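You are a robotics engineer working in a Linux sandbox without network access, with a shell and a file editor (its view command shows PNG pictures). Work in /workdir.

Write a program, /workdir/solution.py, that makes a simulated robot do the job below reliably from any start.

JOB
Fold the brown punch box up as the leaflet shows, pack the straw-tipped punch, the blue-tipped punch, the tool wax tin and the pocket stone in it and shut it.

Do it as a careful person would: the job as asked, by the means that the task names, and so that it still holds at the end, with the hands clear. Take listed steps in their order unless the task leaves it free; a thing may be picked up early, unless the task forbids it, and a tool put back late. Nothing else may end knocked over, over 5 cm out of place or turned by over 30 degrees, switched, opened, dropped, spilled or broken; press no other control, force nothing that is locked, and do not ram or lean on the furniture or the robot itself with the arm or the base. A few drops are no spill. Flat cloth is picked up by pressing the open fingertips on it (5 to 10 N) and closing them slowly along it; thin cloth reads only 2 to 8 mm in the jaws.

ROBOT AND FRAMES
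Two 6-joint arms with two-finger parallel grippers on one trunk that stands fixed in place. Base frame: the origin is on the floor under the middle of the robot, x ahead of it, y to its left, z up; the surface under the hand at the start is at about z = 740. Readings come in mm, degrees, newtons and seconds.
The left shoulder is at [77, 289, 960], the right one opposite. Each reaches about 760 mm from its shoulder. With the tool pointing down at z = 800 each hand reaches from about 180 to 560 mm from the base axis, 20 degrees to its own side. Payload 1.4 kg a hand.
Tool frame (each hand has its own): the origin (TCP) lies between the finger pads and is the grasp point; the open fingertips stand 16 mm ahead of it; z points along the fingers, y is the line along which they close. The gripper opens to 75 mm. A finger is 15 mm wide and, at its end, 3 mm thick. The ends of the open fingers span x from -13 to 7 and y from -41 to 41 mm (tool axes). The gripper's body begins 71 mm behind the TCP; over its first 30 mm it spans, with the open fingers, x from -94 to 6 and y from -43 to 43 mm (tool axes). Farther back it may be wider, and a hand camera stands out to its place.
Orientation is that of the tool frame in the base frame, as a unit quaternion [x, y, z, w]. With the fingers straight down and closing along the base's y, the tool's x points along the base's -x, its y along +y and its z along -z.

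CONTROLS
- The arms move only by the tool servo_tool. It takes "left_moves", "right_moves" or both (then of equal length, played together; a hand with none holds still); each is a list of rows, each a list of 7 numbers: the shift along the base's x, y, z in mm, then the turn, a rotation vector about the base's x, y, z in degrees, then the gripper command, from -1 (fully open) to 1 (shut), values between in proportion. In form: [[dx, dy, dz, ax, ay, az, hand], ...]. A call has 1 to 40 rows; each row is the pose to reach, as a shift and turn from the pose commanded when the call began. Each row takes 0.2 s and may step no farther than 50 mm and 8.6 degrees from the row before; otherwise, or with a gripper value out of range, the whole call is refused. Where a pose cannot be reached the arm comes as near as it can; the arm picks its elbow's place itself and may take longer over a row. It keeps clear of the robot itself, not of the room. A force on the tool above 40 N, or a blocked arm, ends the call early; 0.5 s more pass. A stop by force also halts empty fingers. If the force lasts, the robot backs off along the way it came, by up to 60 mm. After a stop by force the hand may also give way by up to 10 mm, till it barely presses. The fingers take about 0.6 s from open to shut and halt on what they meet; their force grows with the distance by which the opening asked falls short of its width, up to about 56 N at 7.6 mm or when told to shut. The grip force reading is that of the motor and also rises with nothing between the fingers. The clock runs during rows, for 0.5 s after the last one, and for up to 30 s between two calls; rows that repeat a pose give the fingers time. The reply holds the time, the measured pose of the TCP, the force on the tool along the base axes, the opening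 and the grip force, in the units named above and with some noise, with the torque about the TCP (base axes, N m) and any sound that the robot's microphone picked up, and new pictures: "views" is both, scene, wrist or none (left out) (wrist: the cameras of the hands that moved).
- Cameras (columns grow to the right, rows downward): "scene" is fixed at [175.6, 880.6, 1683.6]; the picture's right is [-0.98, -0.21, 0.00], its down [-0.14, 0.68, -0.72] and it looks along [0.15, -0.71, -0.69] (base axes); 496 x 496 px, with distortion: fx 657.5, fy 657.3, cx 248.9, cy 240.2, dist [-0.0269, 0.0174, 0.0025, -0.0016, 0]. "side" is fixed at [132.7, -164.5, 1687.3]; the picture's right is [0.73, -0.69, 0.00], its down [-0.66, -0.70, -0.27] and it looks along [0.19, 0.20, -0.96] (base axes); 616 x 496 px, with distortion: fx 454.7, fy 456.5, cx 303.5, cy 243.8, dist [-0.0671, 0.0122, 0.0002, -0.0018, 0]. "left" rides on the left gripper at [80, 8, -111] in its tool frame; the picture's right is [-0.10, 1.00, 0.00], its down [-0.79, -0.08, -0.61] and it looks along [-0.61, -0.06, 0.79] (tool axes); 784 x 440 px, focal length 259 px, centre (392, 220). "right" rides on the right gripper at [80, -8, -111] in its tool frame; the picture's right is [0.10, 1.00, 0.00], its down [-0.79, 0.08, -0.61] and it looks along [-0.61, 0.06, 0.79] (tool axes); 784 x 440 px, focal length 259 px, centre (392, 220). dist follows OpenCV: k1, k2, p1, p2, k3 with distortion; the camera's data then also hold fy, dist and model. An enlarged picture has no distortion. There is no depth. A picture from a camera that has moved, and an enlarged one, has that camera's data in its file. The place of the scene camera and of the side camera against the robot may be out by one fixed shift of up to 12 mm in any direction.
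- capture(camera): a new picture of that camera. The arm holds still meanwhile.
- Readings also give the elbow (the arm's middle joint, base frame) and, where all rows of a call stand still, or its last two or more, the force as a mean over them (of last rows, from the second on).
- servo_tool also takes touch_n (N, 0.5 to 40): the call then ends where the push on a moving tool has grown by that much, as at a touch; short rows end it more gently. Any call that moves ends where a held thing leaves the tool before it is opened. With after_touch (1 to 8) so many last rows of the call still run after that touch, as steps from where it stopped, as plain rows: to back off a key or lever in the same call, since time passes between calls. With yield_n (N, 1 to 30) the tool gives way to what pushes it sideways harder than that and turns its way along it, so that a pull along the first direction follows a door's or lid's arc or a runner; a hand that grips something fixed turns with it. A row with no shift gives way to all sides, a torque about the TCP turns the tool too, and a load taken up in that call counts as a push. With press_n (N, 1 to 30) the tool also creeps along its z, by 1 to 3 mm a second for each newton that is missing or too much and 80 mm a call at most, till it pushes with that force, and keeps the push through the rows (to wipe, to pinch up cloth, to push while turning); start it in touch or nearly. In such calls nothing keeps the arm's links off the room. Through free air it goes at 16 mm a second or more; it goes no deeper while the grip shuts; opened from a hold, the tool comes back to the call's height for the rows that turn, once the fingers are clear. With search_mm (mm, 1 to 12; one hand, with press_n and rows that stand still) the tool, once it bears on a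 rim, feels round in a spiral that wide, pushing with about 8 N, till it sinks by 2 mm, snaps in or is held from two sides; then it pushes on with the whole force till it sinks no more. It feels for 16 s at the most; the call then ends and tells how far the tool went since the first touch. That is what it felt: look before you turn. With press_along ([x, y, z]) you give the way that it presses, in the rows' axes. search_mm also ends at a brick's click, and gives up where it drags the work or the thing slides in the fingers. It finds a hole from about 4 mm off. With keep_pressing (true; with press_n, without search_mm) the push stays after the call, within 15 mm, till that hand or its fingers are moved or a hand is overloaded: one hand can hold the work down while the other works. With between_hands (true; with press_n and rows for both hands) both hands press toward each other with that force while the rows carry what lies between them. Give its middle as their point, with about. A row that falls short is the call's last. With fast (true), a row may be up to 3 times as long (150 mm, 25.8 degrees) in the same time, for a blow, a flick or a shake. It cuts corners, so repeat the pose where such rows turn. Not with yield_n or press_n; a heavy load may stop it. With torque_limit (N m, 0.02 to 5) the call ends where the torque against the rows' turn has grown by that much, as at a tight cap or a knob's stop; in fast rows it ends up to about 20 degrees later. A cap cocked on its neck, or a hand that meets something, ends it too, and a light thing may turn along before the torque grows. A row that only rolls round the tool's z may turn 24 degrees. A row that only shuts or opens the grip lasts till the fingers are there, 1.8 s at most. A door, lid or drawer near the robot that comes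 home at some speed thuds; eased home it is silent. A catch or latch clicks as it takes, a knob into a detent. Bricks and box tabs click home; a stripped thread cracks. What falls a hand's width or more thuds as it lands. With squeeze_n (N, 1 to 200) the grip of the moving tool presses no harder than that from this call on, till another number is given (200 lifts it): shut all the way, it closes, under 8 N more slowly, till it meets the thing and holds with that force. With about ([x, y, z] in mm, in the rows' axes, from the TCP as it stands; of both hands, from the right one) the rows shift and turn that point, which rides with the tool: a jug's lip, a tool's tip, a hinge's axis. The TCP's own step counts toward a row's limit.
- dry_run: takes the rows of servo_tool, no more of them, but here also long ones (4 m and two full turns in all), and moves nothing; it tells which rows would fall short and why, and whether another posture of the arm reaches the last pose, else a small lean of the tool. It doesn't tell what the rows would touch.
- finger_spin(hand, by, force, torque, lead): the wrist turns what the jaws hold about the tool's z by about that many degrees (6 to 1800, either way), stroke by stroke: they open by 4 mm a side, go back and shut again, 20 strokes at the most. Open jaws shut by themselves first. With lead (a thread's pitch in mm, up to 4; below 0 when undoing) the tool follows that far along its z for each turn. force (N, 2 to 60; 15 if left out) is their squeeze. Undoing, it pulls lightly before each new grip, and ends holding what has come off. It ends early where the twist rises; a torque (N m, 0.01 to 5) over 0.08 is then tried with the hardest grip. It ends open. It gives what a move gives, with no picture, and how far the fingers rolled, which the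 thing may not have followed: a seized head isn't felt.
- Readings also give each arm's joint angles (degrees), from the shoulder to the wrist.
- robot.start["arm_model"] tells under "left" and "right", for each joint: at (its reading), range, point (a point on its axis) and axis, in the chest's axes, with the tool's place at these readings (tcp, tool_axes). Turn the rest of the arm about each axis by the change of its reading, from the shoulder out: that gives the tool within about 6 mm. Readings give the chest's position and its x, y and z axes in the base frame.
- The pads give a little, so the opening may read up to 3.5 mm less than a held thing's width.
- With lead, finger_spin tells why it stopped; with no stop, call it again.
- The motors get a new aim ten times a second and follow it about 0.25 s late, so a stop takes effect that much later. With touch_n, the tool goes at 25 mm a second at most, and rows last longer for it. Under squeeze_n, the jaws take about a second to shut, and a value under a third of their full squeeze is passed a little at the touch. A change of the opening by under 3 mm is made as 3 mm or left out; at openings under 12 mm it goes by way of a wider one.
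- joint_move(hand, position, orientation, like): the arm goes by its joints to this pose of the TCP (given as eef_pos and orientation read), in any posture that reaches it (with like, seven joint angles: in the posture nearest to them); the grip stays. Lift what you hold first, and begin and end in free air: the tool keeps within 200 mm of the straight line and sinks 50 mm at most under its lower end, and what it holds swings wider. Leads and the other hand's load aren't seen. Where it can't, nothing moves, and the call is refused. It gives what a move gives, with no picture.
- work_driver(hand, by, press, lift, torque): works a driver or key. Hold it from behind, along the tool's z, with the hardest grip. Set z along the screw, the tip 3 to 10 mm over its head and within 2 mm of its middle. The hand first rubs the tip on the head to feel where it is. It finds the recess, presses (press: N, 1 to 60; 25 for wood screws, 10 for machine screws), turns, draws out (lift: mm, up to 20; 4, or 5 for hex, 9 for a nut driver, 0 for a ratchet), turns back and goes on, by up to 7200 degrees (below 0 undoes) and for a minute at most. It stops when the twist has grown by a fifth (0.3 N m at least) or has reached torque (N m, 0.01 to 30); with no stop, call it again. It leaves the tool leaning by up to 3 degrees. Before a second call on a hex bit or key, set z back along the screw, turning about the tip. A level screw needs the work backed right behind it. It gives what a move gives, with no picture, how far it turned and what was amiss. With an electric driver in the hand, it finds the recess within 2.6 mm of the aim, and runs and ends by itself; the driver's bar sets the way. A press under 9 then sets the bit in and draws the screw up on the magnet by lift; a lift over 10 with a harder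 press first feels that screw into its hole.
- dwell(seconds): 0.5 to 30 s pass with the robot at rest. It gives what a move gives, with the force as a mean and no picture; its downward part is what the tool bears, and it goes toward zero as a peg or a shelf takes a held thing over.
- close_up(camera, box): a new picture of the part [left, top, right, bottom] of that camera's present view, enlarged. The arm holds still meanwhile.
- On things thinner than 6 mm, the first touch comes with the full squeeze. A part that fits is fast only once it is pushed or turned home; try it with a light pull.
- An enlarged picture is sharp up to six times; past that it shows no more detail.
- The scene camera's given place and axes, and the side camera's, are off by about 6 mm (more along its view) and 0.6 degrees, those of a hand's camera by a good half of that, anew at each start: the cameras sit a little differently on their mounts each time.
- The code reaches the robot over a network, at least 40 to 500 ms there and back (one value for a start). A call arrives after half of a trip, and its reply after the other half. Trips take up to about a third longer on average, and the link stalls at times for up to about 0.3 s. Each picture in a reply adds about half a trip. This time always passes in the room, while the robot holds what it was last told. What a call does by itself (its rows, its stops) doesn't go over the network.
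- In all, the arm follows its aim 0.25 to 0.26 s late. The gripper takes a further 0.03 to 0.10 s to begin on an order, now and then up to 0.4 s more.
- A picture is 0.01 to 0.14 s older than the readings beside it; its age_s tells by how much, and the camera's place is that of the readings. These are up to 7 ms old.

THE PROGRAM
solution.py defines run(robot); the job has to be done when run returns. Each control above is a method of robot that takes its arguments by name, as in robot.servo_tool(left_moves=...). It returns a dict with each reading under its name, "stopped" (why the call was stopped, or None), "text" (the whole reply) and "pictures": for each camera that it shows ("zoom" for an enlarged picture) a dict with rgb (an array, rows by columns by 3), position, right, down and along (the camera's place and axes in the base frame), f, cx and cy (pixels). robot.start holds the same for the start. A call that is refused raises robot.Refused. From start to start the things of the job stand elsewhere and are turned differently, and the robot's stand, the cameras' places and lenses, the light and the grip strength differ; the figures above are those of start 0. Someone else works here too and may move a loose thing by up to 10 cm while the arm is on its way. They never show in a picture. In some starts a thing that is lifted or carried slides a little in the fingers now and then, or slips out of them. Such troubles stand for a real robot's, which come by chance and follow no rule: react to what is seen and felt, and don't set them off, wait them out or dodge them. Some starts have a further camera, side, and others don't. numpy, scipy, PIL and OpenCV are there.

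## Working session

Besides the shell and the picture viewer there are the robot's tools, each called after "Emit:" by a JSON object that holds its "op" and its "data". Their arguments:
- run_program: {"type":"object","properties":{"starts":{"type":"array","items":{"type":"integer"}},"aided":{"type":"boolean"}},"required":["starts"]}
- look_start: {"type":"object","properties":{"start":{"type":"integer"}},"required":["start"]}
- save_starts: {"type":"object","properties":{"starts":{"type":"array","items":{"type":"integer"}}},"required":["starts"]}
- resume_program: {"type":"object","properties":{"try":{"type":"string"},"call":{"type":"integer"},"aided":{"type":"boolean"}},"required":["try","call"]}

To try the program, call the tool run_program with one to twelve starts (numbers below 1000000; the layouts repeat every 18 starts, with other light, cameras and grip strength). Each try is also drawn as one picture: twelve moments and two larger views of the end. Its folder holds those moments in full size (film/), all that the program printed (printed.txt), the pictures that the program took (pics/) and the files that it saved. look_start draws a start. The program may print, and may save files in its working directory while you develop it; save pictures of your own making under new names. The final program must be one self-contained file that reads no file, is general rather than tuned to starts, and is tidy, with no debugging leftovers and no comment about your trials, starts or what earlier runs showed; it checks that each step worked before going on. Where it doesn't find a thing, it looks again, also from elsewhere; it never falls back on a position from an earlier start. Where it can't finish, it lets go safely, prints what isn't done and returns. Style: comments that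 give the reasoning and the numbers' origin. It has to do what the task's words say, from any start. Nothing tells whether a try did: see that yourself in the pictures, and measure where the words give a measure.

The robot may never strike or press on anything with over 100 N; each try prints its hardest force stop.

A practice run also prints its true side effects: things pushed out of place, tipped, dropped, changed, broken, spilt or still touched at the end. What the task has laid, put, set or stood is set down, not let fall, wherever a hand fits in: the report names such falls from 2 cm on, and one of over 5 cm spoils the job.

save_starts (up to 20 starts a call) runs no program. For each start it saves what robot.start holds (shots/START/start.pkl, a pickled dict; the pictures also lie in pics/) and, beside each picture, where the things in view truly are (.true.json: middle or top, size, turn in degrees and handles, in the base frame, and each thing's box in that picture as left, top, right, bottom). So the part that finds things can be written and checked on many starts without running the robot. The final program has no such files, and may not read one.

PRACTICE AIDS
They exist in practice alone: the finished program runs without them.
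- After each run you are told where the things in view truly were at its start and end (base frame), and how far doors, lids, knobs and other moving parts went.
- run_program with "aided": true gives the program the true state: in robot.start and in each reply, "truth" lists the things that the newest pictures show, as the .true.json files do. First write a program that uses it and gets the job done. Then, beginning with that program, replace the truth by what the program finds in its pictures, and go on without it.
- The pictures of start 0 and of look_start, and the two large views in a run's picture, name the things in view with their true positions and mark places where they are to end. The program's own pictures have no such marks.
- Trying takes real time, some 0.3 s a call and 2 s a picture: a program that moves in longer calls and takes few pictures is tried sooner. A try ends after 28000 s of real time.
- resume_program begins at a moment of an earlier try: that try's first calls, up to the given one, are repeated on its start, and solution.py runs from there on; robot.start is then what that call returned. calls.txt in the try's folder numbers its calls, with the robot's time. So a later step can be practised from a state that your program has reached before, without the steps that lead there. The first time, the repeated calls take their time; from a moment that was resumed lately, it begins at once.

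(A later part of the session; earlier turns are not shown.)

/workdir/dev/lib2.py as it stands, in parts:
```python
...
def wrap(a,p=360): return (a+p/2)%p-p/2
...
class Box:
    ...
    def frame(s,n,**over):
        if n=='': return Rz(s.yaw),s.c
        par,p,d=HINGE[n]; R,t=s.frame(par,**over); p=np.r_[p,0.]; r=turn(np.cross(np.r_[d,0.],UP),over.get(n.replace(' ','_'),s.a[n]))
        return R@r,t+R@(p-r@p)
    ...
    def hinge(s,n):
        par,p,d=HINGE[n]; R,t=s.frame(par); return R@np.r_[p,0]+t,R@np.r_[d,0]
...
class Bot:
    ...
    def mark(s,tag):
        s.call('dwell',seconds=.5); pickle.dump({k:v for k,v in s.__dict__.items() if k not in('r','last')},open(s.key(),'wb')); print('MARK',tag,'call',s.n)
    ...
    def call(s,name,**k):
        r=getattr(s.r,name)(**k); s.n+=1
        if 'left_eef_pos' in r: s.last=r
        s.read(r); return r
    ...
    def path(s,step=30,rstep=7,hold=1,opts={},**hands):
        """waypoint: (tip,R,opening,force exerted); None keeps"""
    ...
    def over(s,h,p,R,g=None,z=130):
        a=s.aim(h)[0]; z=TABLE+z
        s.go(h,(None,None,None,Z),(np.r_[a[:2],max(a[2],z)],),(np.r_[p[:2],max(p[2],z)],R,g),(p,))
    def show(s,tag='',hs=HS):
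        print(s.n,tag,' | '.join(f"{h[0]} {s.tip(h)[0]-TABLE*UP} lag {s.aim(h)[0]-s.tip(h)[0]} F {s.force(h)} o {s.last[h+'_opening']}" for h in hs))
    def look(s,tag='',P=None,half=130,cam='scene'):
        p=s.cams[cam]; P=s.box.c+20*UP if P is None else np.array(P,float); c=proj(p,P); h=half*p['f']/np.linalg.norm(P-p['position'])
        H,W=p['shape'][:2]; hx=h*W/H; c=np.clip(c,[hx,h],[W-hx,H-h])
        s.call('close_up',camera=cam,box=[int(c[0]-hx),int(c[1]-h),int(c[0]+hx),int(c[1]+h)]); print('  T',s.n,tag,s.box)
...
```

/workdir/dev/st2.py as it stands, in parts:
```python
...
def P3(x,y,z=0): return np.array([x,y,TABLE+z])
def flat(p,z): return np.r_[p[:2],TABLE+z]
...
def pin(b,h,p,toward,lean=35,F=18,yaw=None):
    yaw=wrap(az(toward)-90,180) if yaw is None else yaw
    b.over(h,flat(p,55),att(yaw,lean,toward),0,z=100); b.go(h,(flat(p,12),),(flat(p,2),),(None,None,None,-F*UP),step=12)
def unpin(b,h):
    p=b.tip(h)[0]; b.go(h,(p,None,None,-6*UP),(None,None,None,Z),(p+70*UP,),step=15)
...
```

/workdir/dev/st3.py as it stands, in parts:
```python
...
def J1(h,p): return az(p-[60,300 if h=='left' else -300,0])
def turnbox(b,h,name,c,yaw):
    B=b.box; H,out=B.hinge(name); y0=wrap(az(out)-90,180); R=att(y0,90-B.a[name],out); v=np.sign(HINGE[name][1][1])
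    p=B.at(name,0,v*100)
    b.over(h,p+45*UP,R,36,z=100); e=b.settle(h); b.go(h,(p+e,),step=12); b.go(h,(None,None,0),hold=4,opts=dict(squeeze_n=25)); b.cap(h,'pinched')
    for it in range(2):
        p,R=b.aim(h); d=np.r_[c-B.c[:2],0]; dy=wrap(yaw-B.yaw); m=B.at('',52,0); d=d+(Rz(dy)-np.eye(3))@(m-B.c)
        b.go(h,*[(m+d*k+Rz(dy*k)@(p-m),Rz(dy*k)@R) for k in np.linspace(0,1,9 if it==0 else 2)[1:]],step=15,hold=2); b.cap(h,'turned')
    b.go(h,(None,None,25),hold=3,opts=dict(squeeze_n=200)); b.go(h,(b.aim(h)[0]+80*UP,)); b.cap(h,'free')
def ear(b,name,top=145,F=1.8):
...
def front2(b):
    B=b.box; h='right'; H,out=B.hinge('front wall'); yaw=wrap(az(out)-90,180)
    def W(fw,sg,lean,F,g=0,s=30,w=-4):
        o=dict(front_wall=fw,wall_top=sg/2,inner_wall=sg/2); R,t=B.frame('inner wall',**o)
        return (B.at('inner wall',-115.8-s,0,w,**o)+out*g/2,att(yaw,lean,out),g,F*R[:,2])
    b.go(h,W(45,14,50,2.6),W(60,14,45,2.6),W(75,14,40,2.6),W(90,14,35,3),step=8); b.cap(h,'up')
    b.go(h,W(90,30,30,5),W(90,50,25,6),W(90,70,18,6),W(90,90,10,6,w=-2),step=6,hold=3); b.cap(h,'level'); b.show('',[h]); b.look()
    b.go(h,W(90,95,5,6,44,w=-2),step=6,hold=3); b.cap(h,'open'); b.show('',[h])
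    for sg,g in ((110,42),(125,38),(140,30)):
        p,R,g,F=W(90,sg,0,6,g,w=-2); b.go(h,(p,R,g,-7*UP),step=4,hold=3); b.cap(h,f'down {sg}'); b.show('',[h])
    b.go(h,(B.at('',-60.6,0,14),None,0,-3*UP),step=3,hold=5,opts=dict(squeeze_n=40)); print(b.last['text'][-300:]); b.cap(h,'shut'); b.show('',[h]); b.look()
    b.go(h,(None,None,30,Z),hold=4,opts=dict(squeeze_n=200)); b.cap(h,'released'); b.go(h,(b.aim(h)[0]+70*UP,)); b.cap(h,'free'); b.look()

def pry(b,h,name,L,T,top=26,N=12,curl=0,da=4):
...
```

Emit:
{"op": "resume_program", "data": {"try": "030_start13", "call": 197, "aided": true}}

```text
start 13: the program ran to its end; ended at 380 s after 12 calls; force stops 0; side effects: punch box is still touched; punch box inner is still touched; picture: runs/031_start13/film.png
truly, at the start (base frame, mm): brown punch box middle [360.0, -50.0, 741.0], turned -93.0 degrees; straw-tipped punch middle [471.0, 128.0, 749.0], turned -31.0 degrees; brown punch box inside top [361.0, -50.0, 743.0], turned -93.0 degrees; blue-tipped punch middle [395.0, 243.0, 748.0], turned -146.0 degrees; tool wax tin middle [406.0, -231.0, 749.0], turned -53.0 degrees; pocket stone middle [499.0, -212.0, 748.0], turned -100.0 degrees; brown punch box right side middle [354.0, -149.0, 741.0], turned to -0.0 degrees (shut 90.0, open 0.0); brown punch box left front ear middle [276.0, 54.0, 741.0], turned to -0.0 degrees (shut 90.0, open 0.0); brown punch box left side middle [365.0, 49.0, 741.0], turned to -0.0 degrees (shut 90.0, open 0.0); brown punch box right back ear middle [440.0, -154.0, 741.0], turned to 0.0 degrees (shut 90.0, open 0.0); brown punch box right front ear middle [265.0, -144.0, 741.0], turned to -0.0 degrees (shut 90.0, open 0.0); brown punch box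 left back ear middle [451.0, 44.0, 741.0], turned to 0.0 degrees (shut 90.0, open 0.0); brown punch box front wall middle [273.0, -45.0, 741.0], turned to -0.0 degrees (shut 90.0, open 0.0); brown punch box back wall middle [446.0, -55.0, 741.0], turned to -0.0 degrees (shut 90.0, open 0.0); brown punch box wall top middle [247.0, -44.0, 741.0], turned to -0.0 degrees (shut 90.0, open 0.0); brown punch box inner wall middle [222.0, -42.0, 741.0], turned to -0.0 degrees (shut 90.0, open 0.0)
truly, at the end (base frame, mm): brown punch box middle [381.0, -50.0, 741.0], turned 0.0 degrees; straw-tipped punch middle [528.0, 226.0, 749.0], turned -1.0 degrees; brown punch box inside top [381.0, -49.0, 743.0], turned 0.0 degrees; blue-tipped punch middle [537.0, 281.0, 748.0], turned -180.0 degrees; tool wax tin middle [505.0, -331.0, 749.0], turned -53.0 degrees; pocket stone middle [521.0, -241.0, 748.0], turned -179.0 degrees; brown punch box inner wall middle [381.0, -187.0, 757.0], turned to -0.3 degrees (shut 90.0, open 0.0); brown punch box wall top middle [381.0, -162.0, 752.0], turned to -0.6 degrees (shut 90.0, open 0.0); brown punch box front wall middle [381.0, -136.0, 746.0], turned to 12.7 degrees (shut 90.0, open 0.0); brown punch box back wall middle [380.0, 37.0, 741.0], turned to 0.1 degrees (shut 90.0, open 0.0); brown punch box right back ear middle [441.0, 13.0, 771.0], turned to 84.2 degrees (shut 90.0, open 0.0); brown punch box right side middle [465.0, -50.0, 763.0], turned to 69.8 degrees (shut 90.0, open 0.0); brown punch box left back ear middle [321.0, 14.0, 771.0], turned to 81.2 degrees (shut 90.0, open 0.0); brown punch box left side middle [297.0, -51.0, 763.0], turned to 72.0 degrees (shut 90.0, open 0.0); brown punch box right front ear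 middle [439.0, -115.0, 772.0], turned to 82.1 degrees (shut 90.0, open 0.0); brown punch box left front ear middle [324.0, -114.0, 772.0], turned to 83.6 degrees (shut 90.0, open 0.0)
truly, parts that move: brown punch box right side turns from 90 (shut) to 0 (open) degrees: -0 at the start, -0 to 69.8 on the way, 69.8 at the end; brown punch box left front ear turns from 90 (shut) to 0 (open) degrees: -0 at the start, -0 to 83.6 on the way, 83.6 at the end; brown punch box left side turns from 90 (shut) to 0 (open) degrees: -0 at the start, -0 to 72 on the way, 72 at the end; brown punch box right back ear turns from 90 (shut) to 0 (open) degrees: 0 at the start, 0 to 84.3 on the way, 84.2 at the end; brown punch box right front ear turns from 90 (shut) to 0 (open) degrees: -0 at the start, -0 to 82.2 on the way, 82.1 at the end; brown punch box left back ear turns from 90 (shut) to 0 (open) degrees: 0 at the start, 0 to 81.2 on the way, 81.2 at the end; brown punch box front wall turns from 90 (shut) to 0 (open) degrees: -0 at the start, -0 to 33.2 on the way, 12.7 at the end; brown punch box back wall turns from 90 (shut) to 0 (open) degrees: -0 at the start, -0 to 0.1 on the way, 0.1 at the end
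199  r [ 381.7 -220.7    1.4] lag [-0.7  4.7 -1.4] F [-1.2 -2.3  3.7] o 0.0
200  r [ 382.6 -219.5    1.1] lag [-1.6  6.5 -1.1] F [-1.7 -3.6  5.2] o 0.0
[0.02, 0.07, 0.1] [ 0.8  1.   0.4 -1.5  0.1 -0.1]
201  r [ 382.6 -216.6    1.3] lag [-1.7  6.6 -1.3] F [ 0.4 -3.6  3.1] o 0.0
[-0.02, 0.04, 0.04] [ 1.   0.8  0.5 -1.7 -0.  -0. ]
202  r [ 383.4 -213.7    1.2] lag [-2.5  6.7 -1.2] F [ 1.  -4.   3.2] o 0.0
[-0.02, 0.05, 0.04] [ 1.2  0.6  0.8 -1.7 -0.2  0. ]
203  r [ 383.6 -208.6    1.6] lag [-2.7  4.6 -1.6] F [ 0.6 -2.5  0.8] o 0.0
[0.06, 0.06, -0.03] [ 1.1  0.8  0.4 -0.9 -0.  -0. ]
204  r [ 383.7 -204.1    1.7] lag [-2.7  3.1 -1.7] F [ 0.6 -2.7  3.8] o 0.0
[-0.06, 0.0, 0.06] [ 1.1  0.7  0.5 -0.9 -0.1  0.1]
205  r [ 383.3 -198.1    1.7] lag [-2.3  0.  -1.7] F [ 0.9 -2.   0. ] o 0.0
[0.05, 0.06, 0.01] [ 0.8  0.5  0.7 -0.8 -0.1  0. ]
206  r [ 382.4 -194.     1.8] lag [-1.4 -1.  -1.8] F [ 0.4 -3.2  2.7] o 0.0
[-0.04, 0.03, 0.02] [ 0.8  0.4  0.6 -0.7 -0.3 -0. ]
207  r [ 382.1 -191.5    1.7] lag [-1.1 -0.5 -1.7] F [-0.1 -3.8  1.7] o 0.0
[0.06, 0.03, -0.06] [ 1.   0.4  0.7 -1.  -0.6  0.2]
208  r [ 382.5 -190.6    1.8] lag [-1.5  1.6 -1.8] F [ 2.3 -5.5  2.3] o 0.0
[0.0, 0.04, -0.05] [ 1.5  0.4  0.6 -0.9 -0.9  0.3]
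  T 209  box [381. -50.] yaw 90 tilt 0 ls=72 rs=70 lfe=84 rfe=82 lbe=81 rbe=84 fw=13
```

```bash
cd /workdir; cat >> dev/st3.py <<'E'
def scoop(b,h,name,L,T,z=4,depth=10):
    H,out=b.box.hinge(name); yaw=wrap(az(out)-90,180); G=flat(H,0)
    b.go(h,(G+out*(L+22)+25*UP,att(yaw,52,out),0),step=15)
    b.go(h,(G+out*(L+12)+z*UP,),(G+out*(L-depth)+z*UP,None,None,-1.5*out),step=6); b.show('under',[h])
    b.go(h,*[(G+(L-depth)*arc(out,a),None,None,-R*arc(out,a)+t*T*arc(out,a+90)) for a,R,t in((12,2.5,.7),(25,2,1),(38,1,1))],step=max(4,L/11)); b.cap(h,'scooped')
E
cat > solution.py <<'E'
import sys; sys.path.insert(0,'/workdir/dev')
from st3 import *
def run(robot):
    b=Bot(robot); B=b.box
    scoop(b,'right','front wall',91,2.6); b.mark('scooped'); front2(b); b.mark('front')
E
```

```text
(no output)
```

Emit:
{"op": "resume_program", "data": {"try": "030_start13", "call": 197, "aided": true}}

```text
start 13: the program ran to its end; ended at 397 s after 27 calls; force stops 0; side effects: punch box is still touched; punch box inner is still touched; punch box right side is still touched; picture: runs/032_start13/film.png
truly, at the start (base frame, mm): brown punch box middle [360.0, -50.0, 741.0], turned -93.0 degrees; straw-tipped punch middle [471.0, 128.0, 749.0], turned -31.0 degrees; brown punch box inside top [361.0, -50.0, 743.0], turned -93.0 degrees; blue-tipped punch middle [395.0, 243.0, 748.0], turned -146.0 degrees; tool wax tin middle [406.0, -231.0, 749.0], turned -53.0 degrees; pocket stone middle [499.0, -212.0, 748.0], turned -100.0 degrees; brown punch box right side middle [354.0, -149.0, 741.0], turned to -0.0 degrees (shut 90.0, open 0.0); brown punch box left front ear middle [276.0, 54.0, 741.0], turned to -0.0 degrees (shut 90.0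, open 0.0); brown punch box left side middle [365.0, 49.0, 741.0], turned to -0.0 degrees (shut 90.0, open 0.0); brown punch box right back ear middle [440.0, -154.0, 741.0], turned to 0.0 degrees (shut 90.0, open 0.0); brown punch box right front ear middle [265.0, -144.0, 741.0], turned to -0.0 degrees (shut 90.0, open 0.0); brown punch box left back ear middle [451.0, 44.0, 741.0], turned to 0.0 degrees (shut 90.0, open 0.0); brown punch box front wall middle [273.0, -45.0, 741.0], turned to -0.0 degrees (shut 90.0, open 0.0); brown punch box back wall middle [446.0, -55.0, 741.0], turned to -0.0 degrees (shut 90.0, open 0.0); brown punch box wall top middle [247.0, -44.0, 741.0], turned to -0.0 degrees (shut 90.0, open 0.0); brown punch box inner wall middle [222.0, -42.0, 741.0], turned to -0.0 degrees (shut 90.0, open 0.0)
truly, at the end (base frame, mm): brown punch box middle [381.0, -50.0, 741.0], turned 0.0 degrees; straw-tipped punch middle [528.0, 226.0, 749.0], turned -1.0 degrees; brown punch box inside top [381.0, -49.0, 743.0], turned 0.0 degrees; blue-tipped punch middle [537.0, 281.0, 748.0], turned -180.0 degrees; tool wax tin middle [505.0, -331.0, 749.0], turned -53.0 degrees; pocket stone middle [521.0, -241.0, 748.0], turned -179.0 degrees; brown punch box inner wall middle [381.0, -125.0, 807.0], turned to 1.6 degrees (shut 90.0, open 0.0); brown punch box wall top middle [381.0, -135.0, 784.0], turned to 52.6 degrees (shut 90.0, open 0.0); brown punch box right back ear middle [431.0, 13.0, 763.0], turned to 84.2 degrees (shut 90.0, open 0.0); brown punch box right side middle [457.0, -50.0, 764.0], turned to 90.9 degrees (shut 90.0, open 0.0); brown punch box front wall middle [381.0, -126.0, 761.0], turned to 60.2 degrees (shut 90.0, open 0.0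); brown punch box back wall middle [380.0, 37.0, 741.0], turned to 0.1 degrees (shut 90.0, open 0.0); brown punch box left back ear middle [326.0, 14.0, 767.0], turned to 81.2 degrees (shut 90.0, open 0.0); brown punch box left side middle [301.0, -51.0, 764.0], turned to 81.9 degrees (shut 90.0, open 0.0); brown punch box left front ear middle [329.0, -114.0, 768.0], turned to 83.7 degrees (shut 90.0, open 0.0); brown punch box right front ear middle [429.0, -112.0, 764.0], turned to 88.4 degrees (shut 90.0, open 0.0)
truly, parts that move: brown punch box right side turns from 90 (shut) to 0 (open) degrees: -0 at the start, -0 to 91 on the way, 90.9 at the end; brown punch box left front ear turns from 90 (shut) to 0 (open) degrees: -0 at the start, -0 to 132.7 on the way, 83.7 at the end; brown punch box left side turns from 90 (shut) to 0 (open) degrees: -0 at the start, -0 to 90.9 on the way, 81.9 at the end; brown punch box right back ear turns from 90 (shut) to 0 (open) degrees: 0 at the start, 0 to 84.2 on the way, 84.2 at the end; brown punch box right front ear turns from 90 (shut) to 0 (open) degrees: -0 at the start, -0 to 132.4 on the way, 88.4 at the end; brown punch box left back ear turns from 90 (shut) to 0 (open) degrees: 0 at the start, 0 to 81.2 on the way, 81.2 at the end; brown punch box front wall turns from 90 (shut) to 0 (open) degrees: -0 at the start, -0 to 97.6 on the way, 60.2 at the end; brown punch box back wall turns from 90 (shut) to 0 (open) degrees: -0 at the start, -0 to 0.1 on the way, 0.1 at the end
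199 under r [ 376.3 -192.3    4. ] lag [ 4.7 -2.7  0.1] F [-0.3 -1.2 -1.8] o 0.0
  T 201 scooped box [381. -50.] yaw 90 tilt 0 ls=72 rs=70 lfe=84 rfe=82 lbe=81 rbe=84 fw=36 wt=6 iw=5
MARK scooped call 202
  T 204 up box [381. -50.] yaw 90 tilt 0 ls=72 rs=70 lfe=92 rfe=92 lbe=81 rbe=84 fw=91 wt=6 iw=5
  T 206 level box [381. -50.] yaw 90 tilt 0 ls=73 rs=73 lfe=124 rfe=124 lbe=81 rbe=84 fw=98 wt=50 iw=14
206  r [379.1 -77.   58.6] lag [ 1.9 -2.3 -5.3] F [-2.4 -0.5  6.3] o 0.0
  T 207  box [381. -50.] yaw 90 tilt 0 ls=73 rs=73 lfe=124 rfe=124 lbe=81 rbe=84 fw=98 wt=50 iw=14
  T 209 open box [381. -50.] yaw 90 tilt 0 ls=74 rs=74 lfe=127 rfe=128 lbe=81 rbe=84 fw=98 wt=54 iw=14
209  r [380.6 -97.1  54.7] lag [ 0.4 -3.9 -4.1] F [-1.3 -0.5  6.7] o 43.8
  T 211 down 110 box [381. -50.] yaw 90 tilt 0 ls=76 rs=76 lfe=129 rfe=129 lbe=81 rbe=84 fw=97 wt=56 iw=14
211  r [379.8 -93.9  54.6] lag [  1.2  -6.7 -12.6] F [-2.6 -1.1 10.1] o 41.0
  T 213 down 125 box [381. -50.] yaw 90 tilt 0 ls=76 rs=76 lfe=130 rfe=130 lbe=81 rbe=84 fw=97 wt=58 iw=14
213  r [380.4 -92.9  53.4] lag [  0.6  -8.4 -19.3] F [-0.9 -0.8 13.9] o 37.8
  T 215 down 140 box [381. -50.] yaw 90 tilt 0 ls=78 rs=78 lfe=132 rfe=132 lbe=81 rbe=84 fw=97 wt=60 iw=15
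215  r [380.5 -89.7  52. ] lag [  0.5 -12.2 -24.8] F [ 0.   0.3 15.2] o 30.1
right_gripper_force: 10.8
right_joint angles: [27.5, 41.1, 0.0, 89.5, 48.8, 83.6, 30.1]
right_elbow: [232.0, -211.0, 1159.0]
right joints allow a turn about the tool's z of: [90.0, -60.0]
chest position: [-0.2, 0.1, 959.8]
chest axes: [[1.0, 0.0, 0.0004], [0.0, 1.0, -0.0001], [-0.0004, 0.0001, 1.0]]
  T 217 shut box [381. -50.] yaw 90 tilt 0 ls=81 rs=81 lfe=133 rfe=132 lbe=81 rbe=84 fw=95 wt=68 iw=12
217  r [382.4 -83.9  50.1] lag [ -1.4 -26.7 -34.6] F [-0.9  2.8 16.5] o 0.0
  T 218  box [381. -50.] yaw 90 tilt 0 ls=81 rs=81 lfe=133 rfe=132 lbe=81 rbe=84 fw=95 wt=68 iw=12
  T 220 released box [381. -50.] yaw 90 tilt 0 ls=91 rs=91 lfe=115 rfe=117 lbe=81 rbe=84 fw=78 wt=96 iw=9
  T 222 free box [381. -50.] yaw 90 tilt 0 ls=82 rs=91 lfe=84 rfe=88 lbe=81 rbe=84 fw=60 wt=53 iw=2
  T 223  box [381. -50.] yaw 90 tilt 0 ls=82 rs=91 lfe=84 rfe=88 lbe=81 rbe=84 fw=60 wt=53 iw=2
MARK front call 224
```

```bash
cd /workdir; cat >> dev/st3.py <<'E'
def swing(b,h,H,out,a0,a1,r,F,lean,da=15,Fmax=16,step=6):
    yaw=wrap(az(out)-90,180); T=F
    for a in list(np.arange(a0,a1,da))+[a1]*6:
        w=np.interp(a,[100,150],[4,1.5])
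        b.go(h,(H+r*arc(out,a)+w*arc(out,a-90),att(yaw,lean(a),out),None,F*arc(out,a+90)),step=step)
        p=b.tip(h)[0]-H; act=(np.degrees(np.arctan2(p[2],p@out))+60)%360-60+np.degrees(w/r)
        if act>a1-1.5: break
        F=float(np.clip(F+.3*r*np.radians(a-act),T*.6,Fmax))
    return F,act,np.hypot(p[2],p@out)
def side(b,name,top=159):
    B=b.box; H,out=B.hinge(name); h='left' if out[1]>0 else 'right'; g=OTHER[h]
    pin(b,g,B.c-out*12,-out)
    for k in range(4):
        if B.a[name]<4: pry(b,h,name,44.5,5.5)
        if B.a[name]>=4:
            scoop(b,h,name,44.5,5,z=2.5,depth=8)
            if B.a[name]>20: break
            b.over(h,flat(H+out*70,25),None,z=40); B.a[name]=0
    H,out=B.hinge(name); lean=lambda a:np.interp(a,[40,90,150],[52,35,15])
    print(swing(b,h,H,out,55,top,35,4.5,lean)); b.call('dwell',seconds=3); b.cap(h,'over')
    yaw=wrap(az(out)-90,180)
    b.go(h,*[(H+38*arc(out,a)+4*arc(out,a-90),att(yaw,lean(a),out),None,Z) for a in np.arange(top-5,55,-12)],step=10); b.cap(h,'rest')
    b.go(h,(flat(H+out*50,90),)); unpin(b,g)
def nudge(b,h,name):
    B=b.box; H,out=B.hinge(name); j=J1(h,H); yaw=j+wrap(az(out)+90-j,180)
    yaw=np.clip(-90 if h=='right' else 90,j-100,j+100); p=H+B.frame('')[0][:,0]*-25
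    b.over(h,flat(p+out*32,30),att(yaw),0,z=80); b.go(h,(flat(p+out*6,30),),(None,None,None,-4*out),step=6,hold=3); b.cap(h,'nudge')
    b.go(h,(flat(p+out*25,30),None,None,Z),(flat(p+out*25,80),),step=15); b.cap(h,'nudged')
def ears(b):
    B=b.box
    b.go('right',(flat(B.at('',-120,0),130),att(0)))
    pin(b,'right',B.at('',-85,0),-Y,25,12)
    ear(b,'right back ear'); ear(b,'left back ear')
    unpin(b,'right'); pin(b,'left',B.at('',100,0),Y,25,12)
    ear(b,'right front ear'); ear(b,'left front ear'); nudge(b,'right','left side'); nudge(b,'right','right side'); b.look(); b.go('right',(flat(B.at('',-170,0),110),att(0))); unpin(b,'left')
E
cat > solution.py <<'E'
import sys; sys.path.insert(0,'/workdir/dev')
from st3 import *
def run(robot):
    b=Bot(robot); B=b.box
    side(b,'right side'); side(b,'left side'); b.mark('sides')
    b.over('left',P3(330,260,150),att(0))
    turnbox(b,'right','right side',[385,-50],90); b.mark('P2')
    ears(b); b.mark('ears')
    pin(b,'left',B.at('',0,0),Y,30,16)
    pry(b,'right','front wall',93,2.8,top=42,N=7,curl=.04,da=6)
    scoop(b,'right','front wall',91,2.6); b.mark('scooped'); front2(b); b.mark('front')
E
```

```text
(no output)
```

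Emit:
{"op": "resume_program", "data": {"try": "025_start13", "call": 49, "aided": true}}

```text
start 13: the program ran to its end; ended at 426 s after 185 calls; force stops 0; side effects: punch box is still touched; picture: runs/033_start13/film.png
truly, at the start (base frame, mm): brown punch box middle [360.0, -50.0, 741.0], turned -93.0 degrees; straw-tipped punch middle [471.0, 128.0, 749.0], turned -31.0 degrees; brown punch box inside top [361.0, -50.0, 743.0], turned -93.0 degrees; blue-tipped punch middle [395.0, 243.0, 748.0], turned -146.0 degrees; tool wax tin middle [406.0, -231.0, 749.0], turned -53.0 degrees; pocket stone middle [499.0, -212.0, 748.0], turned -100.0 degrees; brown punch box right side middle [354.0, -149.0, 741.0], turned to -0.0 degrees (shut 90.0, open 0.0); brown punch box left front ear middle [276.0, 54.0, 741.0], turned to -0.0 degrees (shut 90.0, open 0.0); brown punch box left side middle [365.0, 49.0, 741.0], turned to -0.0 degrees (shut 90.0, open 0.0); brown punch box right back ear middle [440.0, -154.0, 741.0], turned to 0.0 degrees (shut 90.0, open 0.0); brown punch box right front ear middle [265.0, -144.0, 741.0], turned to -0.0 degrees (shut 90.0, open 0.0); brown punch box left back ear middle [451.0, 44.0, 741.0], turned to 0.0 degrees (shut 90.0, open 0.0); brown punch box front wall middle [273.0, -45.0, 741.0], turned to -0.0 degrees (shut 90.0, open 0.0); brown punch box back wall middle [446.0, -55.0, 741.0], turned to -0.0 degrees (shut 90.0, open 0.0); brown punch box wall top middle [247.0, -44.0, 741.0], turned to -0.0 degrees (shut 90.0, open 0.0); brown punch box inner wall middle [222.0, -42.0, 741.0], turned to -0.0 degrees (shut 90.0, open 0.0)
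truly, at the end (base frame, mm): brown punch box middle [389.0, -50.0, 741.0], turned 2.0 degrees; straw-tipped punch middle [528.0, 226.0, 749.0], turned -1.0 degrees; brown punch box inside top [389.0, -48.0, 743.0], turned 2.0 degrees; blue-tipped punch middle [537.0, 281.0, 748.0], turned -180.0 degrees; tool wax tin middle [505.0, -331.0, 749.0], turned -53.0 degrees; pocket stone middle [521.0, -241.0, 748.0], turned -179.0 degrees; brown punch box inner wall middle [393.0, -150.0, 789.0], turned to 1.5 degrees (shut 90.0, open 0.0); brown punch box left back ear middle [336.0, 12.0, 763.0], turned to 83.6 degrees (shut 90.0, open 0.0); brown punch box right side middle [469.0, -47.0, 764.0], turned to 82.4 degrees (shut 90.0, open 0.0); brown punch box left side middle [313.0, -53.0, 764.0], turned to 91.0 degrees (shut 90.0, open 0.0); brown punch box back wall middle [386.0, 37.0, 741.0], turned to 0.1 degrees (shut 90.0, open 0.0); brown punch box wall top middle [393.0, -154.0, 764.0], turned to 73.6 degrees (shut 90.0, open 0.0); brown punch box left front ear middle [344.0, -114.0, 764.0], turned to 86.8 degrees (shut 90.0, open 0.0); brown punch box front wall middle [393.0, -135.0, 751.0], turned to 25.0 degrees (shut 90.0, open 0.0); brown punch box right back ear middle [469.0, 39.0, 763.0], turned to -7.4 degrees (shut 90.0, open 0.0); brown punch box right front ear middle [485.0, -132.0, 762.0], turned to -26.8 degrees (shut 90.0, open 0.0)
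truly, parts that move: brown punch box right side turns from 90 (shut) to 0 (open) degrees: -0 at the start, -0 to 159.3 on the way, 82.4 at the end; brown punch box left front ear turns from 90 (shut) to 0 (open) degrees: -0 at the start, -59.5 to 153.3 on the way, 86.8 at the end; brown punch box left side turns from 90 (shut) to 0 (open) degrees: -0 at the start, -0 to 155 on the way, 91 at the end; brown punch box right back ear turns from 90 (shut) to 0 (open) degrees: 0 at the start, -73.8 to 1.2 on the way, -7.4 at the end; brown punch box right front ear turns from 90 (shut) to 0 (open) degrees: -0 at the start, -73.8 to 0.1 on the way, -26.8 at the end; brown punch box left back ear turns from 90 (shut) to 0 (open) degrees: 0 at the start, -59.5 to 148.5 on the way, 83.6 at the end; brown punch box front wall turns from 90 (shut) to 0 (open) degrees: -0 at the start, -0.2 to 78.3 on the way, 25 at the end; brown punch box back wall turns from 90 (shut) to 0 (open) degrees: -0 at the start, -0.8 to 0.1 on the way, 0.1 at the end
be=-8 iw=1
MARK ears call 191
  T 205 pry [(9, 92), (14, 91), (19, 90), (24, 90), (29, 89), (32, 89), (37, 87), (42, 86)] F=3.0 box [389. -50.] yaw 92 tilt 0 ls=91 rs=94 lfe=87 rfe=-19 lbe=84 rbe=-7 fw=19 wt=35 iw=14
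  T 207 pried box [389. -50.] yaw 92 tilt 0 ls=91 rs=94 lfe=87 rfe=-15 lbe=84 rbe=-7 fw=4 wt=14
209 under r [ 390.1 -192.     4.4] lag [ 3.9 -2.9 -0.4] F [ 0.6 -0.7 -1.1] o 0.0
  T 211 scooped box [389. -50.] yaw 92 tilt 0 ls=91 rs=94 lfe=87 rfe=-22 lbe=84 rbe=-7 fw=25 wt=26 iw=5
MARK scooped call 212
  T 214 up box [389. -50.] yaw 92 tilt 0 ls=90 rs=94 lfe=89 rfe=-49 lbe=84 rbe=-7 fw=77 wt=31 iw=8
  T 216 level box [389. -50.] yaw 92 tilt 0 ls=90 rs=83 lfe=89 rfe=-39 lbe=84 rbe=-7 fw=78 wt=94 iw=11
216  r [390.6 -82.4  46.1] lag [-0.6  3.1  7.2] F [-1.  -1.3  3. ] o 0.0
  T 217  box [389. -50.] yaw 92 tilt 0 ls=90 rs=83 lfe=89 rfe=-39 lbe=84 rbe=-7 fw=78 wt=94 iw=10
  T 219 open box [389. -50.] yaw 92 tilt 0 ls=90 rs=82 lfe=87 rfe=-27 lbe=84 rbe=-7 fw=42 wt=102 iw=10
219  r [393.5 -99.   49. ] lag [-2.8 -1.9  1.6] F [-0.9 -0.4  3.7] o 43.8
  T 221 down 110 box [389. -50.] yaw 92 tilt 0 ls=91 rs=82 lfe=87 rfe=-27 lbe=84 rbe=-7 fw=20 wt=118 iw=9
221  r [ 392.6 -108.    35.3] lag [-1.8  7.4  6.8] F [-1.1 -2.1  3.8] o 43.8
  T 223 down 125 box [389. -50.] yaw 92 tilt 0 ls=92 rs=82 lfe=89 rfe=-27 lbe=84 rbe=-7 fw=18 wt=121 iw=8
223  r [ 392.4 -111.5   33.1] lag [-1.6 10.2  1. ] F [ 1.7 -0.9  7.1] o 37.1
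  T 225 down 140 box [389. -50.] yaw 92 tilt 0 ls=92 rs=82 lfe=89 rfe=-27 lbe=84 rbe=-7 fw=18 wt=123 iw=6
225  r [ 392.5 -114.6   32.6] lag [-1.7 12.8 -5.4] F [ 0.3 -2.2 10. ] o 30.7
: 8.0
right_gripper_force: 38.0
right_joint angles: [25.7, 45.0, 0.0, 87.5, 51.5, 93.4, 25.5]
right_elbow: [245.9, -210.0, 1147.0]
right joints allow a turn about the tool's z of: [90.0, -60.0]
chest position: [-0.2, -0.0, 959.8]
chest axes: [[1.0, 0.0, 0.0003], [0.0, 1.0, 0.0], [-0.0003, 0.0, 1.0]]
  T 227 shut box [389. -50.] yaw 92 tilt 0 ls=92 rs=82 lfe=87 rfe=-27 lbe=84 rbe=-7 wt=129
227  r [ 393.  -130.2   29.9] lag [ -1.9  19.6 -14.4] F [ 0.7 -2.3 11.4] o 8.0
  T 228  box [389. -50.] yaw 92 tilt 0 ls=92 rs=82 lfe=87 rfe=-27 lbe=84 rbe=-7 wt=129
  T 230 released box [389. -50.] yaw 92 tilt 0 ls=92 rs=82 lfe=87 rfe=-27 lbe=84 rbe=-7 fw=8 wt=127 iw=5
  T 232 free box [389. -50.] yaw 92 tilt 0 ls=91 rs=82 lfe=87 rfe=-27 lbe=84 rbe=-7 fw=25 wt=74 iw=2
  T 233  box [389. -50.] yaw 92 tilt 0 ls=91 rs=82 lfe=87 rfe=-27 lbe=84 rbe=-7 fw=25 wt=74 iw=2
MARK front call 234
```

```bash
cd /workdir; cat > dev/pr.sh <<'E'
#!/bin/bash
d=$(ls -d /workdir/runs/* | sort | tail -1); sed -e 's/ box \[/ [/; s/ tilt 0//' $d/printed.txt | cut -c1-${2:-200} | head -${1:-60}
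E
chmod +x dev/pr.sh; dev/pr.sh 45
```

```text
  T 65 pry [(9, 44), (11, 43), (12, 43), (14, 43), (15, 43), (16, 43), (18, 43), (20, 43), (26, 43), (122, 37)] F=7.1 [355.   0.] yaw 0 rs=7
  T 67 pried [355.   0.] yaw 0 rs=7
69 under r [ 354.  -118.8    2.7] lag [ 1.   5.8 -0.2] F [ 0.9 -4.8  1. ] o 0.0
  T 71 scooped [355.   0.] yaw 0 rs=33
(16.0, np.float64(159.72700543019144), np.float64(35.162900798353604))
  T 86 over [355.   1.] yaw 0 rs=159 rfe=-74 rbe=-74
  T 88 rest [355.   1.] yaw 0 rs=94 rfe=-40 rbe=-40
  T 103 pry [(11, 44), (14, 44), (15, 44), (17, 44), (21, 44), (24, 44), (27, 44)] F=5.9 [355.   0.] yaw 0 ls=27 rs=94 rfe=-40 rbe=-40
  T 105 pried [355.   0.] yaw 0 ls=10 rs=94 rfe=-40 rbe=-40
107 under l [356.6 123.9   0.1] lag [ -1.6 -10.9   2.4] F [1.2 8.9 2. ] o 0.0
  T 109 scooped [355.   0.] yaw 0 ls=44 rs=94 rfe=-40 rbe=-40
(13.090336372314097, np.float64(156.50538180240355), np.float64(44.25453846178693))
  T 124 over [355.   0.] yaw 0 ls=155 rs=94 lfe=-60 rfe=-40 lbe=-60 rbe=-40
  T 126 rest [355.   0.] yaw 0 ls=91 rs=94 lfe=-30 rfe=-40 lbe=-30 rbe=-40
MARK sides call 129
  T 135 pinched [354.   2.] yaw 0 ls=91 rs=94 lfe=-30 rfe=-40 lbe=-30 rbe=-40
  T 137 turned [385. -49.] yaw 89 ls=91 rs=94 lfe=-30 rfe=-40 lbe=-30 rbe=-40
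  T 139 turned [386. -50.] yaw 90 ls=91 rs=94 lfe=-30 rfe=-40 lbe=-30 rbe=-40
  T 142 free [386. -50.] yaw 91 ls=91 rs=94 lfe=-30 rfe=-40 lbe=-30 rbe=-40
MARK P2 call 143
  T 151 over [386. -50.] yaw 91 ls=91 rs=115 lfe=-30 rfe=-40 lbe=-30
151  l [452.2 -24.1  28. ] lag [-16.    8.5  -3.7] F [ 1.6 -1.2  0.4] o 0.0
  T 153 rest [385. -50.] yaw 91 ls=91 rs=94 lfe=-30 rfe=-40 lbe=-30 rbe=1
  T 158 over [386. -50.] yaw 91 ls=84 rs=94 lfe=-30 rfe=-40 lbe=148 rbe=1 bw=-1
158  l [321.3 -16.6  31.5] lag [ 7.   0.  -1.7] F [0.3 1.2 1.4] o 0.0
  T 160 rest [386. -50.] yaw 91 ls=84 rs=94 lfe=-30 rfe=-40 lbe=84 rbe=1
  T 168 over [385. -50.] yaw 90 ls=84 rs=124 lfe=-30 rfe=-6 lbe=84 rbe=-3 wt=1
168  r [454.6 -72.7  28.3] lag [-17.8 -10.3  -4. ] F [2.5 0.7 0.1] o 0.0
  T 170 rest [384. -50.] yaw 90 ls=84 rs=94 lfe=-30 rfe=-6 lbe=84 rbe=-8 iw=1
  T 175 over [384. -50.] yaw 90 ls=80 rs=94 lfe=153 rfe=-6 lbe=84 rbe=-8 iw=1
175  r [321.5 -84.1  31.5] lag [ 5.9  0.3 -1.4] F [ 0.9 -0.9  1. ] o 0.0
  T 177 rest [384. -50.] yaw 90 ls=80 rs=94 lfe=87 rfe=-6 lbe=84 rbe=-8 iw=1
  T 180 nudge [389. -50.] yaw 92 ls=92 rs=94 lfe=87 rfe=-6 lbe=84 rbe=-8 iw=1
  T 182 nudged [389. -50.] yaw 92 ls=92 rs=94 lfe=87 rfe=-6 lbe=84 rbe=-8 iw=1
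  T 185 nudge [389. -50.] yaw 92 ls=92 rs=130 lfe=87 rfe=-6 lbe=84 rbe=-8 iw=1
  T 187 nudged [389. -50.] yaw 92 ls=92 rs=94 lfe=87 rfe=-6 lbe=84 rbe=-8 iw=1
  T 188  [389. -50.] yaw 92 ls=92 rs=94 lfe=87 rfe=-6 lbe=84 rbe=-8 iw=1
MARK ears call 191
  T 205 pry [(9, 92), (14, 91), (19, 90), (24, 90), (29, 89), (32, 89), (37, 87), (42, 86)] F=3.0 [389. -50.] yaw 92 ls=91 rs=94 lfe=87 rfe=-19 lbe=84 rbe=-7 fw=19 wt=35 iw=14
  T 207 pried [389. -50.] yaw 92 ls=91 rs=94 lfe=87 rfe=-15 lbe=84 rbe=-7 fw=4 wt=14
209 under r [ 390.1 -192.     4.4] lag [ 3.9 -2.9 -0.4] F [ 0.6 -0.7 -1.1] o 0.0
  T 211 scooped [389. -50.] yaw 92 ls=91 rs=94 lfe=87 rfe=-22 lbe=84 rbe=-7 fw=25 wt=26 iw=5
MARK scooped call 212
  T 214 up [389. -50.] yaw 92 ls=90 rs=94 lfe=89 rfe=-49 lbe=84 rbe=-7 fw=77 wt=31 iw=8
  T 216 level [389. -50.] yaw 92 ls=90 rs=83 lfe=89 rfe=-39 lbe=84 rbe=-7 fw=78 wt=94 iw=11
```

```bash
cd /workdir; cat >> dev/st3.py <<'E'
def ear(b,name,top=145,F=1.8):
    B=b.box; side=HINGE[name][0]; out=B.hinge(side)[1]; h='left' if out[1]>0 else 'right'
    su,sv=HINGE[name][2][0],np.sign(HINGE[name][1][1]); H=B.at('',HINGE[name][1][0],sv*76.5); d=B.frame('')[0][:,0]*su; near=d[0]<0
    def W(a,w=4,z=0,f=0):
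        e=d*np.cos(np.radians(a))-out*np.sin(np.radians(a)); n=-d*np.sin(np.radians(a))-out*np.cos(np.radians(a))
        zz=np.interp(a,[50,110],[12,27]); lean=np.interp(a,[50,110],[25,8]); tilt=np.interp(a,[60,110],[14,0]) if near else 0
        ww=w+(np.interp(a,[40,70,110,145],[0,8,12,6]) if near else np.interp(a,[20,90,145],[0,3,4]))
        return (flat(H+e*34-n*ww,zz+z),Ry(tilt)@att(wrap(az(out)-90,180),lean,out),0,f*n)
    a=min(B.a[name],0)-10; p,R=W(a,16,50)[:2]
    b.over(h,p,R,0,z=90); b.go(h,W(a,16),step=15)
    b.go(h,*[W(x,f=F) for x in np.linspace(a,top,14)],step=8); b.call('dwell',seconds=2); b.cap(h,'over'); b.show('',[h])
    b.go(h,*[W(x,8) for x in np.linspace(top,70,6)],W(70,8,60),step=10); b.cap(h,'rest')
def nudge(b,name):
    B=b.box; H,out=B.hinge(name); h='left' if out[1]>0 else 'right'
    b.over(h,flat(H+out*32,28),att(wrap(az(out)-90,180),30,out),0,z=80); b.go(h,(flat(H+out*6,28),),(None,None,None,-4.5*out),step=6,hold=3); b.cap(h,'nudge')
    b.go(h,(flat(H+out*25,28),None,None,Z),(flat(H+out*25,80),),step=15); b.cap(h,'nudged')
def ears(b):
    B=b.box
    for s in ('left','right'):
        H,out=B.hinge(s+' side'); g='right' if out[1]>0 else 'left'
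        pin(b,g,B.c-out*12,-out,F=12)
        ear(b,s+' front ear'); ear(b,s+' back ear'); nudge(b,s+' side'); unpin(b,g)
E
cat > solution.py <<'E'
import sys; sys.path.insert(0,'/workdir/dev')
from st3 import *
def run(robot):
    b=Bot(robot); B=b.box
    ears(b); b.mark('ears')
    b.over('left',P3(330,260,150),att(0))
    turnbox(b,'right','right side',[385,-50],90); b.mark('P2')
    b.go('right',(flat(B.at('',-170,0),110),att(0)))
    pin(b,'left',B.at('',0,0),Y,30,16)
    pry(b,'right','front wall',93,2.8,top=42,N=7,curl=.04,da=6)
    scoop(b,'right','front wall',91,2.6); b.mark('scooped'); front2(b); b.mark('front')
E
sed -i "s/ print(b.last\['text'\]\[-300:\]);/ print([l for l in b.last['text'].split(chr(10)) if 'sound' in l or 'click' in l]);/" dev/st3.py
```

```text
(no output)
```

Emit:
{"op": "resume_program", "data": {"try": "033_start13", "call": 129, "aided": true}}

```text
start 13: the program ran to its end; ended at 400 s after 102 calls; force stops 0; side effects: punch box is still touched; punch box right back ear is still touched; picture: runs/034_start13/film.png
truly, at the start (base frame, mm): brown punch box middle [360.0, -50.0, 741.0], turned -93.0 degrees; straw-tipped punch middle [471.0, 128.0, 749.0], turned -31.0 degrees; brown punch box inside top [361.0, -50.0, 743.0], turned -93.0 degrees; blue-tipped punch middle [395.0, 243.0, 748.0], turned -146.0 degrees; tool wax tin middle [406.0, -231.0, 749.0], turned -53.0 degrees; pocket stone middle [499.0, -212.0, 748.0], turned -100.0 degrees; brown punch box right side middle [354.0, -149.0, 741.0], turned to -0.0 degrees (shut 90.0, open 0.0); brown punch box left front ear middle [276.0, 54.0, 741.0], turned to -0.0 degrees (shut 90.0, open 0.0); brown punch box left side middle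 [365.0, 49.0, 741.0], turned to -0.0 degrees (shut 90.0, open 0.0); brown punch box right back ear middle [440.0, -154.0, 741.0], turned to 0.0 degrees (shut 90.0, open 0.0); brown punch box right front ear middle [265.0, -144.0, 741.0], turned to -0.0 degrees (shut 90.0, open 0.0); brown punch box left back ear middle [451.0, 44.0, 741.0], turned to 0.0 degrees (shut 90.0, open 0.0); brown punch box front wall middle [273.0, -45.0, 741.0], turned to -0.0 degrees (shut 90.0, open 0.0); brown punch box back wall middle [446.0, -55.0, 741.0], turned to -0.0 degrees (shut 90.0, open 0.0); brown punch box wall top middle [247.0, -44.0, 741.0], turned to -0.0 degrees (shut 90.0, open 0.0); brown punch box inner wall middle [222.0, -42.0, 741.0], turned to -0.0 degrees (shut 90.0, open 0.0)
truly, at the end (base frame, mm): brown punch box middle [383.0, -46.0, 741.0], turned -1.0 degrees; straw-tipped punch middle [528.0, 226.0, 749.0], turned -1.0 degrees; brown punch box inside top [383.0, -44.0, 743.0], turned -1.0 degrees; blue-tipped punch middle [537.0, 281.0, 748.0], turned -180.0 degrees; tool wax tin middle [505.0, -331.0, 749.0], turned -53.0 degrees; pocket stone middle [521.0, -241.0, 748.0], turned -179.0 degrees; brown punch box back wall middle [384.0, 41.0, 742.0], turned to 0.5 degrees (shut 90.0, open 0.0); brown punch box left back ear middle [325.0, 18.0, 770.0], turned to 84.8 degrees (shut 90.0, open 0.0); brown punch box right side middle [479.0, -47.0, 753.0], turned to 30.1 degrees (shut 90.0, open 0.0); brown punch box left side middle [300.0, -44.0, 763.0], turned to 73.6 degrees (shut 90.0, open 0.0); brown punch box right back ear middle [467.0, 19.0, 774.0], turned to 78.4 degrees (shut 90.0, open 0.0); brown punch box front wall middle [382.0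, -133.0, 742.0], turned to 0.6 degrees (shut 90.0, open 0.0); brown punch box wall top middle [381.0, -158.0, 742.0], turned to 7.7 degrees (shut 90.0, open 0.0); brown punch box inner wall middle [381.0, -180.0, 756.0], turned to 26.4 degrees (shut 90.0, open 0.0); brown punch box left front ear middle [300.0, -134.0, 764.0], turned to 2.7 degrees (shut 90.0, open 0.0); brown punch box right front ear middle [477.0, -136.0, 754.0], turned to 3.9 degrees (shut 90.0, open 0.0)
truly, parts that move: brown punch box right side turns from 90 (shut) to 0 (open) degrees: -0 at the start, -0 to 159.3 on the way, 30.1 at the end; brown punch box left front ear turns from 90 (shut) to 0 (open) degrees: -0 at the start, -59.5 to 19.1 on the way, 2.7 at the end; brown punch box left side turns from 90 (shut) to 0 (open) degrees: -0 at the start, -0 to 155 on the way, 73.6 at the end; brown punch box right back ear turns from 90 (shut) to 0 (open) degrees: 0 at the start, -73.8 to 157.3 on the way, 78.4 at the end; brown punch box right front ear turns from 90 (shut) to 0 (open) degrees: -0 at the start, -73.8 to 15.1 on the way, 3.9 at the end; brown punch box left back ear turns from 90 (shut) to 0 (open) degrees: 0 at the start, -59.5 to 154.8 on the way, 84.8 at the end; brown punch box front wall turns from 90 (shut) to 0 (open) degrees: -0 at the start, -4.1 to 1.3 on the way, 0.6 at the end; brown punch box back wall turns from 90 (shut) to 0 (open) degrees: -0 at the start, -0 to 4.9 on the way, 0.5 at the end
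fe=4 lbe=86 rbe=89 fw=-2 wt=1 iw=1 bw=1
MARK ears call 174
  T 180 pinched box [355.  12.] yaw -5 tilt 0 ls=92 rs=92 lfe=4 rfe=4 lbe=85 rbe=89 wt=1 iw=1
  T 182 turned box [383. -49.] yaw 90 tilt 0 ls=92 rs=92 lfe=4 rfe=4 lbe=85 rbe=89 wt=1 iw=1
  T 184 turned box [384. -49.] yaw 90 tilt 0 ls=92 rs=92 lfe=4 rfe=4 lbe=85 rbe=89 wt=1 iw=1
  T 187 free box [384. -49.] yaw 90 tilt 0 ls=92 rs=92 lfe=4 rfe=4 lbe=85 rbe=89 wt=1 iw=1
MARK P2 call 188
  T 202 pry [(8, 92), (11, 91), (14, 89), (16, 88), (18, 87), (19, 87), (39, 66)] F=4.3 box [384. -49.] yaw 90 tilt 0 ls=74 rs=76 lfe=4 rfe=4 lbe=85 rbe=89 fw=1 wt=-1 iw=12
  T 204 pried box [384. -49.] yaw 90 tilt 0 ls=74 rs=76 lfe=4 rfe=4 lbe=85 rbe=89 fw=1 wt=-1 iw=12
206 under r [ 382.6 -195.     3.8] lag [1.3 1.  0.3] F [ 1.  -2.7 -1. ] o 0.0
  T 208 scooped box [384. -49.] yaw 90 tilt 5 ls=70 rs=70 lfe=4 rfe=5 lbe=85 rbe=89 fw=-2 wt=9 iw=35 bw=5
MARK scooped call 209
  T 211 up box [383. -46.] yaw 89 tilt 0 ls=74 rs=30 lfe=3 rfe=4 lbe=85 rbe=78 wt=8 iw=26
  T 213 level box [383. -46.] yaw 89 tilt 0 ls=74 rs=30 lfe=3 rfe=4 lbe=85 rbe=78 wt=8 iw=26
213  r [379.  -82.6  40.4] lag [ 3.5  7.4 12.9] F [-0.1 -0.6 -1.3] o 0.0
  T 214  box [383. -46.] yaw 89 tilt 0 ls=74 rs=30 lfe=3 rfe=4 lbe=85 rbe=78 wt=8 iw=26
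  T 216 open box [383. -46.] yaw 89 tilt 0 ls=74 rs=30 lfe=3 rfe=4 lbe=85 rbe=78 wt=8 iw=26
216  r [ 379.4 -102.6   37.9] lag [ 3.1  5.6 12.6] F [1.2 0.5 0.7] o 43.5
  T 218 down 110 box [383. -46.] yaw 89 tilt 0 ls=74 rs=30 lfe=3 rfe=4 lbe=85 rbe=78 wt=8 iw=26
218  r [379.8 -99.8  28.6] lag [ 2.7  3.2 13.5] F [-1.9 -1.1 -0.4] o 43.5
  T 220 down 125 box [383. -46.] yaw 89 tilt 0 ls=74 rs=30 lfe=3 rfe=4 lbe=85 rbe=78 wt=8 iw=26
220  r [ 379.2 -101.1   21.4] lag [ 3.2  3.8 12.7] F [-0.2 -0.2  1. ] o 39.7
  T 222 down 140 box [383. -46.] yaw 89 tilt 0 ls=74 rs=30 lfe=3 rfe=4 lbe=85 rbe=78 wt=8 iw=26
222  r [ 381.3 -100.7   15.7] lag [ 1.   2.9 11.5] F [0.3 0.9 0.4] o 29.8
[]
  T 224 shut box [383. -46.] yaw 89 tilt 0 ls=74 rs=30 lfe=3 rfe=4 lbe=85 rbe=78 wt=8 iw=26
224  r [ 379.8 -107.3    9.1] lag [2.1 0.7 6.4] F [ 0.7  0.9 -0.2] o 0.0
  T 225  box [383. -46.] yaw 89 tilt 0 ls=74 rs=30 lfe=3 rfe=4 lbe=85 rbe=78 wt=8 iw=26
  T 227 released box [383. -46.] yaw 89 tilt 0 ls=74 rs=30 lfe=3 rfe=4 lbe=85 rbe=78 wt=8 iw=26
  T 229 free box [383. -46.] yaw 89 tilt 0 ls=74 rs=30 lfe=3 rfe=4 lbe=85 rbe=78 wt=8 iw=26
  T 230  box [383. -46.] yaw 89 tilt 0 ls=74 rs=30 lfe=3 rfe=4 lbe=85 rbe=78 wt=8 iw=26
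MARK front call 231
```

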